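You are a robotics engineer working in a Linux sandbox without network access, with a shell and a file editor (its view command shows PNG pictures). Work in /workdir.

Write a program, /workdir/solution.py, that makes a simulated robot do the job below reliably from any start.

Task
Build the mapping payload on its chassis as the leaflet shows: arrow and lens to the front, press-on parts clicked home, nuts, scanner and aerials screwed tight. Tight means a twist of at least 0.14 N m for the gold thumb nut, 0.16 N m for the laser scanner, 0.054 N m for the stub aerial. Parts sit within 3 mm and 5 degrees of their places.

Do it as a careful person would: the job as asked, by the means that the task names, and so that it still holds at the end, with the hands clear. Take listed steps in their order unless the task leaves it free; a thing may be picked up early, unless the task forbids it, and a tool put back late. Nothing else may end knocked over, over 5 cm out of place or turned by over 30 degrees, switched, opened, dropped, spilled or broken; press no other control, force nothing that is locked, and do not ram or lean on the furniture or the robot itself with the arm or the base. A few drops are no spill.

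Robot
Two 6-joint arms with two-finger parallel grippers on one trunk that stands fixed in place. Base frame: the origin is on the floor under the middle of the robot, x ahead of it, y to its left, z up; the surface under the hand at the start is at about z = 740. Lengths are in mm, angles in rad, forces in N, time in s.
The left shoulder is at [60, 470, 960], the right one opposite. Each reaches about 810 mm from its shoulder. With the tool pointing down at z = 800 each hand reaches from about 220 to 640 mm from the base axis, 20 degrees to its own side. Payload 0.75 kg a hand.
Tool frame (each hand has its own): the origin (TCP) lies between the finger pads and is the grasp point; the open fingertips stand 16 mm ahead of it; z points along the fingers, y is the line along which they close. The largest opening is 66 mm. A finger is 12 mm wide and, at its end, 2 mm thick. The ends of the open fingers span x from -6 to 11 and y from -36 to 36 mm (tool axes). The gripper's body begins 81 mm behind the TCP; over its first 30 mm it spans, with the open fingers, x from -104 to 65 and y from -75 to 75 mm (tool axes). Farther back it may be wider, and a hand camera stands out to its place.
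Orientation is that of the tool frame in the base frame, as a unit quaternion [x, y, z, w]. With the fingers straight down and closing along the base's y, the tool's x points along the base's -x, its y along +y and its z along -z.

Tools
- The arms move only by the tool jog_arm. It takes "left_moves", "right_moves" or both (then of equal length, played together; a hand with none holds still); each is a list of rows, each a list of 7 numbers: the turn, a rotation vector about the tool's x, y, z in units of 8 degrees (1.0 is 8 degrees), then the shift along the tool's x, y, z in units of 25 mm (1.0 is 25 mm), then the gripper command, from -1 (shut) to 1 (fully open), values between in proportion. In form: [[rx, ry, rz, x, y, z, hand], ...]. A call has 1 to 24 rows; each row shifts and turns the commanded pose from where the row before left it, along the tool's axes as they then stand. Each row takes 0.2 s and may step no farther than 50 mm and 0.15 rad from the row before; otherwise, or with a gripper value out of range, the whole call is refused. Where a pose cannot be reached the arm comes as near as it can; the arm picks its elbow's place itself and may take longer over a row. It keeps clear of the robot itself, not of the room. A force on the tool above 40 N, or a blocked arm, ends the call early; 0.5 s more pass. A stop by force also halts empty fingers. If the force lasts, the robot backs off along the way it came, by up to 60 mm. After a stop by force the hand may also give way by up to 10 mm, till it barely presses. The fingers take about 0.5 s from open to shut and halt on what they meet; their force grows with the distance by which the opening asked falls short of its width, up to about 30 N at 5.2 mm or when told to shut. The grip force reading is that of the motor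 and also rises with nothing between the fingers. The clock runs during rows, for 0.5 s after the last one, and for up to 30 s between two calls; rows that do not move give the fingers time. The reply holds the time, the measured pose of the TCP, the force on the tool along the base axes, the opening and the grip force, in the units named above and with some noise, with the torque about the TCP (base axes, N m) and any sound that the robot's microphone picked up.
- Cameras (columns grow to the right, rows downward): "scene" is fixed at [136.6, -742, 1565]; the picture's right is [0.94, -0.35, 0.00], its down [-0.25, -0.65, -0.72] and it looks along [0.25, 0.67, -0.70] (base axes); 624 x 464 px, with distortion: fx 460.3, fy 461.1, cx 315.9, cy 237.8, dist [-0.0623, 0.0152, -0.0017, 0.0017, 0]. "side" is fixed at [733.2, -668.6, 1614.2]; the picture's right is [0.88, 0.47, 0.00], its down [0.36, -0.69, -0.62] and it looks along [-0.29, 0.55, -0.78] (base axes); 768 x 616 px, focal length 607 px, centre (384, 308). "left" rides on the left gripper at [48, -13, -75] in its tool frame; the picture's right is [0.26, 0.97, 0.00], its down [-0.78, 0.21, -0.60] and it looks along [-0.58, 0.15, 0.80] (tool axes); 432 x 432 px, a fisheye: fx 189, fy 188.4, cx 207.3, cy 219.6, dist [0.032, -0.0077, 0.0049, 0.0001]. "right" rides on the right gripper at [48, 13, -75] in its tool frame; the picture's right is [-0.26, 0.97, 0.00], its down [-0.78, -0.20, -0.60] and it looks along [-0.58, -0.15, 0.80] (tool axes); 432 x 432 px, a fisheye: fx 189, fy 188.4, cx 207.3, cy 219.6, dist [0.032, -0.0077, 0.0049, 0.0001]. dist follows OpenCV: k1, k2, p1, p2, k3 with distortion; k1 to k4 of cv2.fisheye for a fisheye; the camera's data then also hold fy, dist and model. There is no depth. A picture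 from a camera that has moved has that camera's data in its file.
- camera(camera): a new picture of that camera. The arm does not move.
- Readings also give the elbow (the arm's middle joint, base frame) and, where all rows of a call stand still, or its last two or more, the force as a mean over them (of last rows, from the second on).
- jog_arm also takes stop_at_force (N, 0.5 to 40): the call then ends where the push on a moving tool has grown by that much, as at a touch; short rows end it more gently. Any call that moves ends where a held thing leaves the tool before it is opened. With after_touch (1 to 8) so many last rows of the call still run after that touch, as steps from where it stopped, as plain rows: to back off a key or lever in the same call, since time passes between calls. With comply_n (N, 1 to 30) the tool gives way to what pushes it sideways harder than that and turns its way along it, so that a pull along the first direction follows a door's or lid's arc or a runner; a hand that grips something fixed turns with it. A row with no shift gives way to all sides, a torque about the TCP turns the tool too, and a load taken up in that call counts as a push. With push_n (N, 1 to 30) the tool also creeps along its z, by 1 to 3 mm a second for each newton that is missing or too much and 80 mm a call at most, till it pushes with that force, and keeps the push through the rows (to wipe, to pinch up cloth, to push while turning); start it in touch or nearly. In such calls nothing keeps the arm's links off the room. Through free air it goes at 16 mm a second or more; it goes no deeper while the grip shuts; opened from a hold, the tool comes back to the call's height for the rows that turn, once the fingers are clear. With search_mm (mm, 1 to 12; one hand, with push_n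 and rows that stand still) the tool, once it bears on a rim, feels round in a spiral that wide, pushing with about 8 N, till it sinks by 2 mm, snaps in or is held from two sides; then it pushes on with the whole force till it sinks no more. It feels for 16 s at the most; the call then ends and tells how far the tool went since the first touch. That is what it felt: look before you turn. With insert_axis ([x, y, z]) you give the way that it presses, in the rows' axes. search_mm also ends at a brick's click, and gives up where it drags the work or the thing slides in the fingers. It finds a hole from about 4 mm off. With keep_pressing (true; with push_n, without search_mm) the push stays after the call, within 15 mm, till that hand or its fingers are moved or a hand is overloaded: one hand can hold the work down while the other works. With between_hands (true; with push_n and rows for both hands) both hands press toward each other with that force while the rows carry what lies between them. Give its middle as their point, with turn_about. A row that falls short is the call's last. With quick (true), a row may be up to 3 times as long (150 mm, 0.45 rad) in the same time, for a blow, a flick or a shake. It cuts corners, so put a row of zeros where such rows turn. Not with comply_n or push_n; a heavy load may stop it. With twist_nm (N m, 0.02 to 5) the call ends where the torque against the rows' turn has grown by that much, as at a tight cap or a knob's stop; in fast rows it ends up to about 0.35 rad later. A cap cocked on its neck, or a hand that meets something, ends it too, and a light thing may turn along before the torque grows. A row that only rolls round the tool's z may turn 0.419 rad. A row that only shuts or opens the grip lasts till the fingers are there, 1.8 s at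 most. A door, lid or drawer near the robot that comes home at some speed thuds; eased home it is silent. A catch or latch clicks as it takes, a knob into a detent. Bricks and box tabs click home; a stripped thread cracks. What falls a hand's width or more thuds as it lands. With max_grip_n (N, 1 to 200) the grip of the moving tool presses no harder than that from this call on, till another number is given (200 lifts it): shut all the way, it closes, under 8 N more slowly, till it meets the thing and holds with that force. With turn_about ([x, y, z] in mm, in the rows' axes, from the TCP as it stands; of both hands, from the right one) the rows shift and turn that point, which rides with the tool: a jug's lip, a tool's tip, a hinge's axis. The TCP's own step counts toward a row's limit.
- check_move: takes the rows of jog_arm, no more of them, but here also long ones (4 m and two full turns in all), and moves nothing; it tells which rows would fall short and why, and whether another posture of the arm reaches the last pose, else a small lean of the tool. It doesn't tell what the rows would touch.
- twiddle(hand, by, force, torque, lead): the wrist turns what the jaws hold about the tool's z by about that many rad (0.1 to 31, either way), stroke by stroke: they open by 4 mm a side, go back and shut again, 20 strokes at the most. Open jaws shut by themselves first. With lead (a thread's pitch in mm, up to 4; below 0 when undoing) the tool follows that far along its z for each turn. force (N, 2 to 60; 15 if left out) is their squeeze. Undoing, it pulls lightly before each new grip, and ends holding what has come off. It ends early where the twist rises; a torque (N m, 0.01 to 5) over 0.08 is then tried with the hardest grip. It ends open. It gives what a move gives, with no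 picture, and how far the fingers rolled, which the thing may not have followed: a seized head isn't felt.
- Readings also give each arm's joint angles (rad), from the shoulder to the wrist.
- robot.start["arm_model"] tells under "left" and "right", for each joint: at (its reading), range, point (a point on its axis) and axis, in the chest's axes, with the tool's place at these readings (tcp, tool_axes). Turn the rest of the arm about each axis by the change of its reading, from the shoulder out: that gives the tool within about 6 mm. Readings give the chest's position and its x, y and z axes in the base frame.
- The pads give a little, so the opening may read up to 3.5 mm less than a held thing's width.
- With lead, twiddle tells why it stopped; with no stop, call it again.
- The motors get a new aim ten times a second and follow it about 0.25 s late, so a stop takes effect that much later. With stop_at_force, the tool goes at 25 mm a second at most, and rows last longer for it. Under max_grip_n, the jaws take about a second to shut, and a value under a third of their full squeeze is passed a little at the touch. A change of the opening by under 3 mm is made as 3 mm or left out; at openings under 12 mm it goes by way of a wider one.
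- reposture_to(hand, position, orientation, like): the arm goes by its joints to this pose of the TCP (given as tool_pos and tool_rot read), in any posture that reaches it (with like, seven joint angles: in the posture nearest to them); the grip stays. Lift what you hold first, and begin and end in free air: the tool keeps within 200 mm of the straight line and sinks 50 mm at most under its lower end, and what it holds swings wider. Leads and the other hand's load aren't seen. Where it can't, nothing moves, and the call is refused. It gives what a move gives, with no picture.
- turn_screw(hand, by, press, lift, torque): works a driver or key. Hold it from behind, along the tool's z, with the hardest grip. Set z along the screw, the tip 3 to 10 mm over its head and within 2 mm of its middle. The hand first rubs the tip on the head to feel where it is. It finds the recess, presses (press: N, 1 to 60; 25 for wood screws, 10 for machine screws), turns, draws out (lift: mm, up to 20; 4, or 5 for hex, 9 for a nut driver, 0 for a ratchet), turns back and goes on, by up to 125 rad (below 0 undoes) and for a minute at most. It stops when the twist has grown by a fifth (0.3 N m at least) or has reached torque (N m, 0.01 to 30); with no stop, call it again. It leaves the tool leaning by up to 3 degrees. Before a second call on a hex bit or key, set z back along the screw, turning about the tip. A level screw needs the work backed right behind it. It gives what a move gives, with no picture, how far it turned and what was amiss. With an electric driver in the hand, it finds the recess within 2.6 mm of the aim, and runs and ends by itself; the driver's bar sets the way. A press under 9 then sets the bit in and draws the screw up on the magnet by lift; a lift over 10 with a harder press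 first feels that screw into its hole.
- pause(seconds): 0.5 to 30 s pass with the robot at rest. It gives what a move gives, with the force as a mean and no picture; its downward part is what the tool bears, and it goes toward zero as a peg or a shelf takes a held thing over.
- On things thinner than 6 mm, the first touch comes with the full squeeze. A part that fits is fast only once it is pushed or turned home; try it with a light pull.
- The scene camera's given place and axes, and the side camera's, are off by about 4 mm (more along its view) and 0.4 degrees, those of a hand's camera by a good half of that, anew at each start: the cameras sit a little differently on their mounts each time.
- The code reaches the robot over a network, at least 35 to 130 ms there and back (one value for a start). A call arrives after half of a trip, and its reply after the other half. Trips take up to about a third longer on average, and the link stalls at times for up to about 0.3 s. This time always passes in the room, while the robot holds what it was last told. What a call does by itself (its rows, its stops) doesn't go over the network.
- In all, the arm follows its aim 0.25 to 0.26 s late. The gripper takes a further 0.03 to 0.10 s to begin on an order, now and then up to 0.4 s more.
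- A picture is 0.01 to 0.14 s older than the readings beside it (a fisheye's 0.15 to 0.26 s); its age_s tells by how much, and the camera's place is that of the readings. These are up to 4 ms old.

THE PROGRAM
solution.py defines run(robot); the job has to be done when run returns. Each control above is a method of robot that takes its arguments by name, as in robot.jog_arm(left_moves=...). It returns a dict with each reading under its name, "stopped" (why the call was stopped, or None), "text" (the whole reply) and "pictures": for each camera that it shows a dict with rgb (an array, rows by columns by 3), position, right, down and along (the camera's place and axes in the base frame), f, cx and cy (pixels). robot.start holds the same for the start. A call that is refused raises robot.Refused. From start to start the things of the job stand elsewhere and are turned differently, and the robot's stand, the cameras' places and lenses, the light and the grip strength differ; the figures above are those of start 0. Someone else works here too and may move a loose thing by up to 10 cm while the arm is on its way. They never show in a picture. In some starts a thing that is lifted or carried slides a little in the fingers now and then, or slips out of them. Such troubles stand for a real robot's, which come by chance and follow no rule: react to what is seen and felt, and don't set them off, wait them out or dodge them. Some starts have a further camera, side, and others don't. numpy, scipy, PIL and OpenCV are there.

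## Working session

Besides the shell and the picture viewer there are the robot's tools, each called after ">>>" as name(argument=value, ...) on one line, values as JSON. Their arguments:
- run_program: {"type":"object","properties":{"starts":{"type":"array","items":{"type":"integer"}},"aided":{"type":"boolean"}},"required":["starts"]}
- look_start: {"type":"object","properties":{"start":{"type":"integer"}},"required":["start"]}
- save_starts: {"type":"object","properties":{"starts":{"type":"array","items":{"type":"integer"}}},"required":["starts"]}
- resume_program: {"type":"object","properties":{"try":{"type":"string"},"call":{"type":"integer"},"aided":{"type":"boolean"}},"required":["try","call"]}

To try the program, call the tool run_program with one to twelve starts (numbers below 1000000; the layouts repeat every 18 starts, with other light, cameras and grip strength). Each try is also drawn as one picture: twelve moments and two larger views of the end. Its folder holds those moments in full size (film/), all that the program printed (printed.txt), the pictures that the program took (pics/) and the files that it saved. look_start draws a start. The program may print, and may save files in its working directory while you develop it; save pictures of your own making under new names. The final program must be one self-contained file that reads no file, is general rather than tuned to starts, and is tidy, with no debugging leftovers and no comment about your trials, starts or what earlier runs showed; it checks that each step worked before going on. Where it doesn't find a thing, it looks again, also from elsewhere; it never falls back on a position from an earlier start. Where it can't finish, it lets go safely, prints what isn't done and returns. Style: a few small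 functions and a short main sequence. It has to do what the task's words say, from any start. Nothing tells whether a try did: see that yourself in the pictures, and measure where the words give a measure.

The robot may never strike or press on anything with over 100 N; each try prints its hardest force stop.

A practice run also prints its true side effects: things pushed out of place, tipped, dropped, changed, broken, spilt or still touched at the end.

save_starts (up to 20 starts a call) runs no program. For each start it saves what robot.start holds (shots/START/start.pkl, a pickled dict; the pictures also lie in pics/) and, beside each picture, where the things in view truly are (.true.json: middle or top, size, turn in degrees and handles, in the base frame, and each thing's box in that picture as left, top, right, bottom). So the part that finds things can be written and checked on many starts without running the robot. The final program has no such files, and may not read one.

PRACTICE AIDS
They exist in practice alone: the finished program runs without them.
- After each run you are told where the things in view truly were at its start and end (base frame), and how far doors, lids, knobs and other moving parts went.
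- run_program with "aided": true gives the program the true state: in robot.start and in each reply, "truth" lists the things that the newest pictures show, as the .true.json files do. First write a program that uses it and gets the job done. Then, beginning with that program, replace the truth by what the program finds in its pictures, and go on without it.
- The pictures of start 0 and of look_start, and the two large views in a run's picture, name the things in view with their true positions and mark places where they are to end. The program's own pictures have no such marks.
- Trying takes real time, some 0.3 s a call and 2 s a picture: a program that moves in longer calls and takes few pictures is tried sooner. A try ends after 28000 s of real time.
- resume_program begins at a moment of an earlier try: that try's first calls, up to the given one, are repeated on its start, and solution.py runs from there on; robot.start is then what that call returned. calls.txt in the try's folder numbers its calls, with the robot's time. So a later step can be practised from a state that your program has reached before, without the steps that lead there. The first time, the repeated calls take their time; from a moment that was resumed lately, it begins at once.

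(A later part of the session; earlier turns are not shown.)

View /workdir/v/m.png

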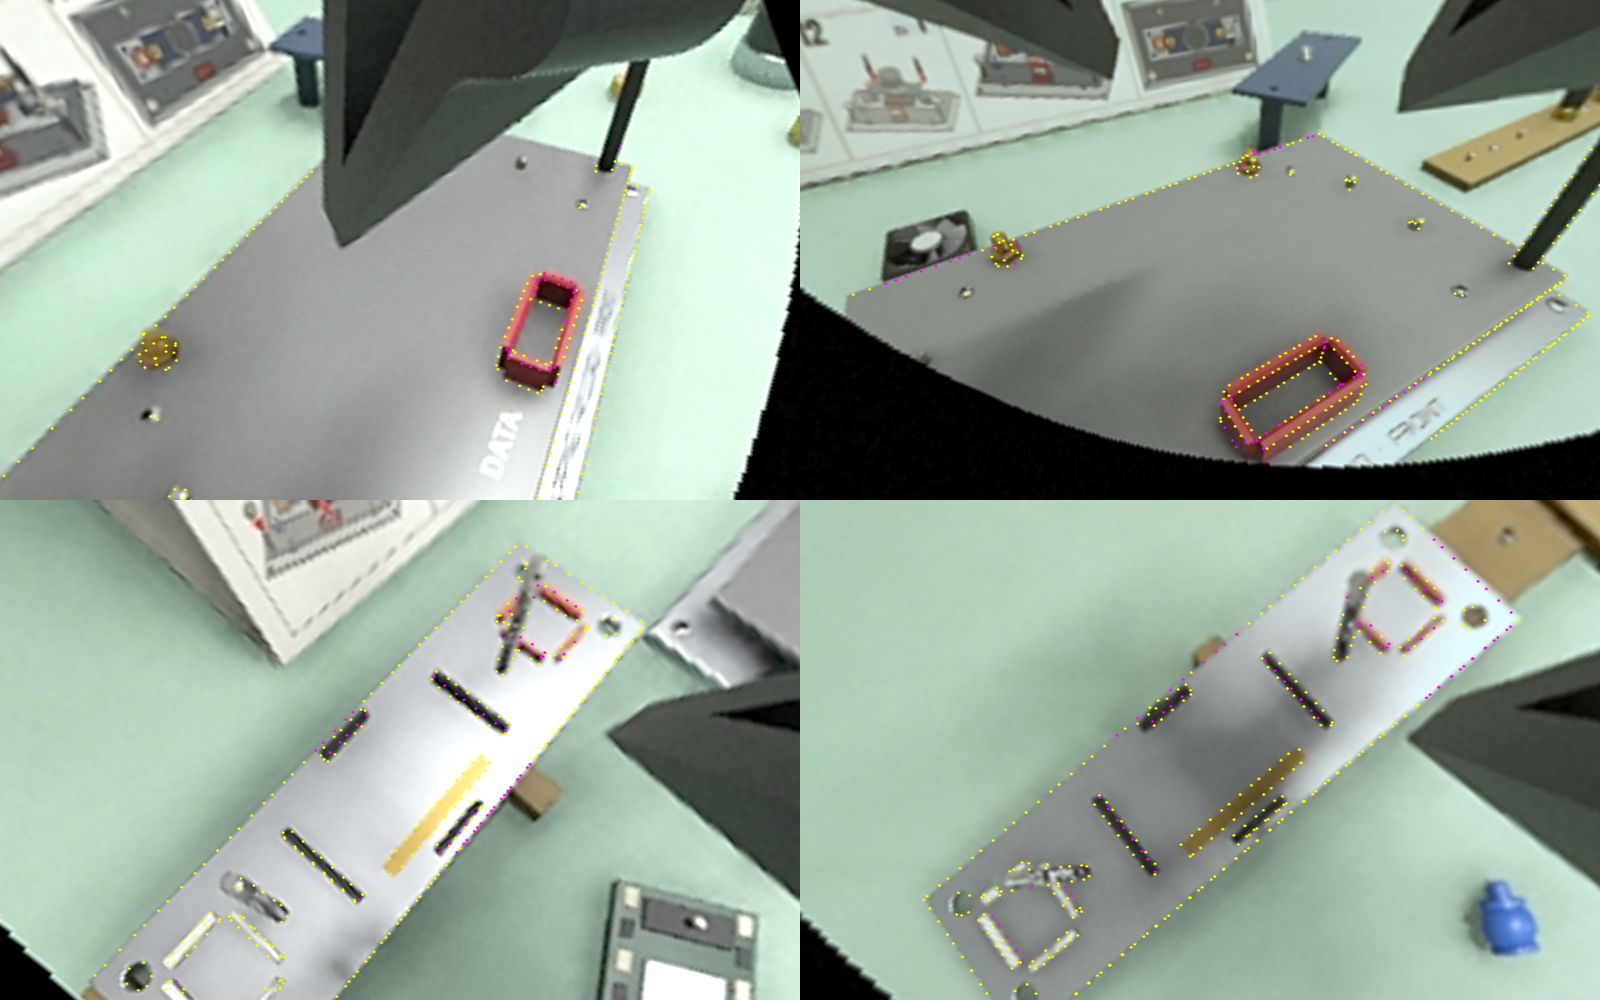

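```bash
cd /workdir; ls; wc -l src/*.py *.py
```

```text
a1.py
a2.py
an0.py
base0.py
dev.py
dims
dims_mount_left.npy
dims_mount_right.npy
fitall.py
geo.py
leaf.py
leaf2.py
pics
plot.py
pm.py
runs
shots
show1.py
solution.py
src
start0
v
  183 src/a_geometry.py
    2 src/b_parts.py
  172 src/c_camera.py
   22 a1.py
    9 a2.py
   12 an0.py
   74 base0.py
   25 dev.py
   29 fitall.py
   54 geo.py
   14 leaf.py
   37 leaf2.py
   21 plot.py
  130 pm.py
   12 show1.py
  103 solution.py
  899 total
```

```bash
cd /workdir; cat src/a_geometry.py src/b_parts.py src/c_camera.py
```

```text
import itertools

import cv2
import numpy as np
from scipy.spatial import ConvexHull
from scipy.spatial.transform import Rotation

cv2.setNumThreads(1)

# ----------------------------------------------------------------------------
# Rigid motions: poses are 4 x 4 matrices in mm, small motions are (shift, turn)
# ----------------------------------------------------------------------------

UP = np.array([0.0, 0.0, 1.0])
TABLE_Z = 740.0


def shift(x=0.0, y=0.0, z=0.0):
    pose = np.eye(4)
    pose[:3, 3] = x, y, z
    return pose


def turn(axis, degrees):
    i, j = {"x": (1, 2), "y": (2, 0), "z": (0, 1)}[axis]
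    pose = np.eye(4)
    pose[i, i] = pose[j, j] = np.cos(np.radians(degrees))
    pose[j, i] = np.sin(np.radians(degrees))
    pose[i, j] = -pose[j, i]
    return pose


def inverse(pose):
    out = np.eye(4)
    out[:3, :3] = pose[:3, :3].T
    out[:3, 3] = -pose[:3, 3] @ pose[:3, :3]
    return out


def carry(pose, points):
    return np.asarray(points) @ pose[:3, :3].T + pose[:3, 3]


def motion(step):
    pose = shift(*step[:3])
    pose[:3, :3] = cv2.Rodrigues(np.array(step[3:], float))[0]
    return pose


def nudged(pose, step):
    """The pose shifted, and turned about its own origin, along the base axes."""
    out = motion(step)
    out[:3, :3] = out[:3, :3] @ pose[:3, :3]
    out[:3, 3] += pose[:3, 3]
    return out


def difference(start, end):
    """The step that nudges start into end."""
    spin = Rotation.from_matrix(end[:3, :3] @ start[:3, :3].T).as_rotvec()
    return np.r_[end[:3, 3] - start[:3, 3], spin]


def norm(vectors):
    return np.linalg.norm(vectors, axis=-1)


def unit(vectors):
    return vectors / (norm(vectors)[..., None] + 1e-12)


def heading(vector):
    return np.degrees(np.arctan2(vector[1], vector[0]))


def wrapped(degrees, period=360.0):
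    return (degrees + period / 2) % period - period / 2


# ----------------------------------------------------------------------------
# Shapes: every thing is a union of convex solids
# ----------------------------------------------------------------------------

class Solid:
    """The convex hull of some points, with a paint (red, green, blue, gloss)."""

    def __init__(self, points, paint):
        self.points, self.paint = np.array(points, float), np.array(paint, float)
        hull = ConvexHull(self.points)
        _, first, face = np.unique(hull.equations.round(4) + 0.0, axis=0, return_index=True, return_inverse=True)
        self.planes = hull.equations[first]
        i, k = np.nonzero(face[:, None] < face[hull.neighbors])
        self.edges = np.stack([hull.simplices[i, (k + 1) % 3], hull.simplices[i, (k + 2) % 3]], 1)
        self.sides = hull.equations[np.stack([i, hull.neighbors[i, k]], 1), :3]
        self.centre = (self.points.min(0) + self.points.max(0)) / 2
        self.radius = norm(self.points - self.centre).max()

    def at(self, pose):
        return Solid(carry(pose, self.points), self.paint)


def span(size):
    return size if isinstance(size, tuple) else (-size / 2, size / 2)


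def box(x, y, z, paint):
    """Each measure is a (from, to) pair, or a length about zero."""
    return Solid(list(itertools.product(span(x), span(y), span(z))), paint)


def ring(radius, count, x=0.0, y=0.0):
    angles = np.arange(count) * 2 * np.pi / count
    return np.c_[x + radius * np.cos(angles), y + radius * np.sin(angles)]


def lathe(profile, paint, x=0.0, y=0.0, count=20):
    """A solid of revolution about z from (radius, height) pairs."""
    return Solid([(*p, z) for radius, z in profile for p in ring(radius, count, x, y)], paint)


def rod(diameter, z, paint, x=0.0, y=0.0, count=16):
    return lathe([(diameter / 2, z[0]), (diameter / 2, z[1])], paint, x, y, count)


def ball(diameter, z, paint):
    angles = np.radians(np.arange(-80, 81, 20))
    return lathe([(0.503 * diameter * np.cos(a), z + 0.503 * diameter * np.sin(a)) for a in angles], paint)


def mark(outline, z, paint):
    """A flat convex figure printed on a level face."""
    return Solid([(*p, z + 0.05) for p in outline] + [(*np.mean(outline, 0), z - 0.5)], paint)


def oblong(x, y):
    return list(itertools.product(span(x), span(y)))


class Shape:
    def __init__(self, *groups):
        self.solids = [s for group in groups for s in (group if isinstance(group, list) else [group])]
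        self.points = np.vstack([s.points for s in self.solids])
        starts = np.cumsum([0] + [len(s.points) for s in self.solids])
        self.edges = np.vstack([s.edges + start for s, start in zip(self.solids, starts)])
        self.sides = np.vstack([s.sides for s in self.solids])
        self.owner = np.concatenate([[i] * len(s.edges) for i, s in enumerate(self.solids)])
        self.sharp = (self.sides[:, 0] * self.sides[:, 1]).sum(1) < 0.77
        self.centres = np.array([s.centre for s in self.solids])
        self.radii = np.array([s.radius for s in self.solids])
        self.paints = np.array([s.paint for s in self.solids])
        self.low, self.high = self.points.min(0), self.points.max(0)
        self.centre = (self.low + self.high) / 2
        self.radius = norm(self.points - self.centre).max()

    def cast(self, eye, rays):
        """For each ray from eye: the distance to the first face, its solid and its normal."""
        depth, solid, normal = np.full(len(rays), np.inf), np.full(len(rays), -1), np.zeros((len(rays), 3))
        offsets = self.centres - eye
        reach = (offsets ** 2).sum(1) - self.radii ** 2
        passes = rays @ offsets.T > np.where(reach > 0, np.sqrt(np.abs(reach)), -np.inf)
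        for i in np.flatnonzero(passes.any(0)):
            chosen, planes = np.flatnonzero(passes[:, i]), self.solids[i].planes
            rate = rays[chosen] @ planes[:, :3].T + 1e-12
            cross = -(planes[:, :3] @ eye + planes[:, 3]) / rate
            entries = np.where(rate < 0, cross, -np.inf)
            face, entry = entries.argmax(1), entries.max(1)
            hit = (entry > 0) & (entry < np.where(rate > 0, cross, np.inf).min(1)) & (entry < depth[chosen])
            chosen = chosen[hit]
            depth[chosen], solid[chosen], normal[chosen] = entry[hit], i, planes[face[hit], :3]
        return depth, solid, normal

    def outline(self, eye, spacing):
        """Points on the creases and rims that face eye, spacing rad apart: their edges and places on them."""
        a, b = self.points[self.edges[:, 0]], self.points[self.edges[:, 1]]
        facing = np.einsum("ijk,ik->ij", self.sides, eye - a) > 0
        shown = np.flatnonzero((facing[:, 0] != facing[:, 1]) | (facing[:, 0] & self.sharp))
        lengths = norm(unit(a[shown] - eye) - unit(b[shown] - eye)) / spacing
        ends = np.cumsum(lengths)
        ticks = np.arange(0.5, ends[-1])
        index = np.searchsorted(ends, ticks)
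        return shown[index], (ends[index] - ticks) / lengths[index]


TABLE = (150, 185, 160, 0.2)
ANYTHING = (120, 120, 120, 1.0)
# ----------------------------------------------------------------------------
# Pictures, and how the edges of known shapes are found in them
# ----------------------------------------------------------------------------

class Picture:
    def __init__(self, data):
        self.pose = shift(*data["position"])
        self.pose[:3, :3] = Rotation.from_matrix(np.c_[data["right"], data["down"], data["along"]]).as_matrix()
        self.focal = np.array([data["f"], data.get("fy", data["f"])], float)
        self.middle = np.array([data["cx"], data["cy"]], float)
        self.dist = np.array(data.get("dist", [0] * 5), float)
        self.fisheye = data.get("model") == "fisheye"
        self.rgb = self.balanced(np.asarray(data["rgb"], np.float32))
        self.smooth = cv2.GaussianBlur(self.rgb, (0, 0), 0.6)

    @staticmethod
    def balanced(rgb):
        """The picture scaled so that the table has its usual green."""
        coarse = cv2.resize(rgb, None, fx=0.25, fy=0.25, interpolation=cv2.INTER_AREA).reshape(-1, 3)
        coarse = coarse[coarse[:, 1] > 50]
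        green = (2 * coarse[:, 1] - coarse[:, 0] - coarse[:, 2]) / coarse[:, 1] if len(coarse) else np.zeros(0)
        if len(green) < 50 or np.percentile(green, 97) < 0.08:
            return rgb
        table = np.median(coarse[green > 0.7 * np.percentile(green, 97)], 0)
        return rgb * (np.array(TABLE[:3]) / table).astype(np.float32)

    def project(self, points):
        """Pixels of points given in the base frame."""
        x, y, z = np.moveaxis((points - self.pose[:3, 3]) @ self.pose[:3, :3], -1, 0)
        if self.fisheye:
            radius = np.hypot(x, y) + 1e-9
            angle = np.arctan2(radius, z)
            scale = angle * np.polyval([*self.dist[::-1], 1], angle ** 2) / radius
            return np.stack([x * scale, y * scale], -1) * self.focal + self.middle
        z = np.maximum(z, 0.5 * np.hypot(x, y) + 1e-6)
        return self.distorted(x / z, y / z) * self.focal + self.middle

    def distorted(self, x, y):
        k1, k2, p1, p2, k3 = self.dist
        r2 = x * x + y * y
        gain = np.polyval([k3, k2, k1, 1], r2)
        return np.stack([x * gain + 2 * p1 * x * y + p2 * (r2 + 2 * x * x),
                         y * gain + 2 * p2 * x * y + p1 * (r2 + 2 * y * y)], -1)

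    def rays(self, pixels):
        """Unit directions of pixels in the base frame."""
        seen = (np.asarray(pixels, float) - self.middle) / self.focal
        if self.fisheye:
            radius = angle = norm(seen) + 1e-9
            for _ in range(6):
                angle = radius / np.polyval([*self.dist[::-1], 1], angle ** 2)
            local = np.concatenate([seen * (np.sin(angle) / radius)[..., None], np.cos(angle)[..., None]], -1)
        else:
            ideal = seen.copy()
            for _ in range(6):
                ideal += seen - self.distorted(ideal[..., 0], ideal[..., 1])
            local = unit(np.concatenate([ideal, np.ones_like(ideal[..., :1])], -1))
        return local @ self.pose[:3, :3].T

    def shows(self, pixels, margin=3):
        size = np.array(self.rgb.shape[1::-1]) - 1
        inside = ((pixels > margin) & (pixels < size - margin)).all(-1)
        return inside & (norm(pixels - self.middle) < 216 - margin) if self.fisheye else inside

    def colours(self, pixels, image=None):
        """Colours at pixels given as an array of rows by columns by 2."""
        image = self.smooth if image is None else image
        return cv2.remap(image, pixels.astype(np.float32), None, cv2.INTER_LINEAR, borderMode=cv2.BORDER_REPLICATE)


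def cast(scene, eye, rays):
    """What rays meet among (shape, pose) pairs: distance, index in scene (-1: table), solid, normal, paint."""
    depth, thing, solid = np.full(len(rays), np.inf), np.full(len(rays), -1), np.full(len(rays), -1)
    normal, paint = np.tile(UP, (len(rays), 1)), np.tile(np.array(TABLE, float), (len(rays), 1))
    spot = eye + rays * ((TABLE_Z - eye[2]) / np.minimum(rays[:, 2:], -1e-3))
    paint[(spot[:, 0] > 900) | (spot[:, 0] < 170) | (np.abs(spot[:, 1]) > 640)] = ANYTHING
    for i, (shape, pose) in enumerate(scene):
        offset = carry(pose, shape.centre) - eye
        reach = offset @ offset - shape.radius ** 2
        chosen = np.flatnonzero(rays @ offset > (np.sqrt(reach) if reach > 0 else -np.inf))
        if len(chosen):
            found, index, face = shape.cast(carry(inverse(pose), eye), rays[chosen] @ pose[:3, :3])
            hit = found < depth[chosen]
            chosen = chosen[hit]
            depth[chosen], thing[chosen], solid[chosen] = found[hit], i, index[hit]
            normal[chosen], paint[chosen] = face[hit] @ pose[:3, :3].T, shape.paints[index[hit]]
    return depth, thing, solid, normal, paint


def lit(paint, normal):
    """The colour that a paint takes on a face under light from above."""
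    return paint[..., :3] * (0.68 + 0.32 * normal[..., 2:])


class Edges:
    """The edges that one thing of a scene should show in a picture."""

    def __init__(self, picture, scene, index, most=350):
        shape, pose = scene[index]
        self.picture, eye, pixel = picture, picture.pose[:3, 3], 1 / picture.focal[0]
        edge, along = shape.outline(carry(inverse(pose), eye), 1.5 * pixel)
        a, b = shape.points[shape.edges[edge, 0]], shape.points[shape.edges[edge, 1]]
        self.edge, self.along, self.points, self.tangents = edge, along, a + (b - a) * along[:, None], unit(b - a)
        self.keep(picture.shows(picture.project(carry(pose, self.points))))
        self.keep(thinned(len(self.points), 3 * most))
        sight = carry(pose, self.points) - eye
        across = unit(np.cross(self.tangents @ pose[:3, :3].T, sight)) * 0.35 * pixel
        rays = unit(np.vstack([unit(sight) + across, unit(sight) - across]))
        depth, thing, solid, normal, paint = (x.reshape(2, -1, *x.shape[1:]) for x in cast(scene, eye, rays))
        slack = 2 + 4 * pixel * norm(sight)
        own = (thing == index) & (solid == shape.owner[self.edge]) & (np.abs(depth - norm(sight)) < slack)
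        alike = (paint[0] == paint[1]).all(1) & ((normal[0] * normal[1]).sum(1) > 0.85)
        self.sides = lit(paint, normal).swapaxes(0, 1)
        self.gloss = paint[..., 3].T * np.where(thing >= 0, 1.3 - 0.3 * normal[..., 2], 1).T
        self.keep(own.any(0) & (depth > norm(sight) - slack).all(0) & ~alike)
        self.keep(thinned(len(self.points), most))

    def keep(self, chosen):
        for name, value in vars(self).items():
            if isinstance(value, np.ndarray):
                setattr(self, name, value[chosen])

    def placed(self, pose):
        """Base points, pixels, normals in the picture, and pixels across the edge for each mm of shift."""
        points, eye = carry(pose, self.points), self.picture.pose[:3, 3]
        tangents = self.tangents @ pose[:3, :3].T
        across = unit(np.cross(tangents, points - eye))
        pixels, ahead, aside = self.picture.project(points + 0.1 * np.stack([0 * across, tangents, across]))
        normals = unit((ahead - pixels)[:, ::-1] * [1, -1])
        gain = ((aside - pixels) * normals).sum(1, keepdims=True) * 10
        return points, pixels, normals * np.sign(gain), across * np.abs(gain)

    def likeness(self, steps):
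        """How well colour steps (points by anything by 3) suit the paints on the two sides, from 0 to 1."""
        spread = self.sides * self.gloss[..., None]
        expected = self.sides[:, 0] - self.sides[:, 1]
        floor = 6 + 0.1 * norm(expected) + 60 * (self.gloss.max(1) >= 1)
        metric = np.linalg.inv(spread.swapaxes(1, 2) @ spread + floor[:, None, None] ** 2 * np.eye(3))
        pull = metric @ expected[..., None]
        square, mixed = ((steps @ metric) * steps).sum(-1), (steps @ pull)[..., 0]
        scale = np.clip(mixed / (square + 1e-9), 0.8, 2.5)
        misfit = scale ** 2 * square - 2 * scale * mixed + (expected * pull[..., 0]).sum(1, keepdims=True)
        power = (steps ** 2).sum(-1)
        return power / (power + 20 ** 2) / (1 + misfit / 5) ** 2

    def search(self, pixels, normals, reach):
        """Up to four edges of the picture near each point: their offsets in pixels and their likeness."""
        offsets = np.arange(-reach - 1, reach + 1.1, 0.5)
        line = pixels[:, None] + offsets[:, None] * normals[:, None]
        aside = 0.8 * normals[:, None, ::-1] * [1, -1]
        profile = sum(self.picture.colours(line + k * aside) for k in (-1, 0, 1)) / 3
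        steps = 3 * (profile[:, 2:] - profile[:, :-2])
        size = norm(steps)
        before, here, after = size[:, :-2], size[:, 1:-1], size[:, 2:]
        weight = self.likeness(steps[:, 1:-1]) * ((here > before) & (here >= after))
        place = offsets[2:-2] + 0.25 * (after - before) / np.maximum(2 * here - before - after, 1e-3)
        best = np.argsort(-weight / (1 + (offsets[2:-2] / reach) ** 2), 1)[:, :4]
        weight = np.take_along_axis(weight, best, 1)
        return np.where(weight > 0, np.take_along_axis(place, best, 1), 0), weight


def thinned(count, most):
    return np.linspace(0, count - 1, min(count, most)).astype(int)


def matched(places, weights, expected, width):
    """The likeliest offset of each edge point and the trust in it, given a spread of width pixels."""
    odds = weights * np.exp(-0.5 * ((places - expected[:, None]) / width) ** 2)
    total = odds.sum(1)
    return (odds * places).sum(1) / (total + 1e-12), total / (total + 0.25)
```

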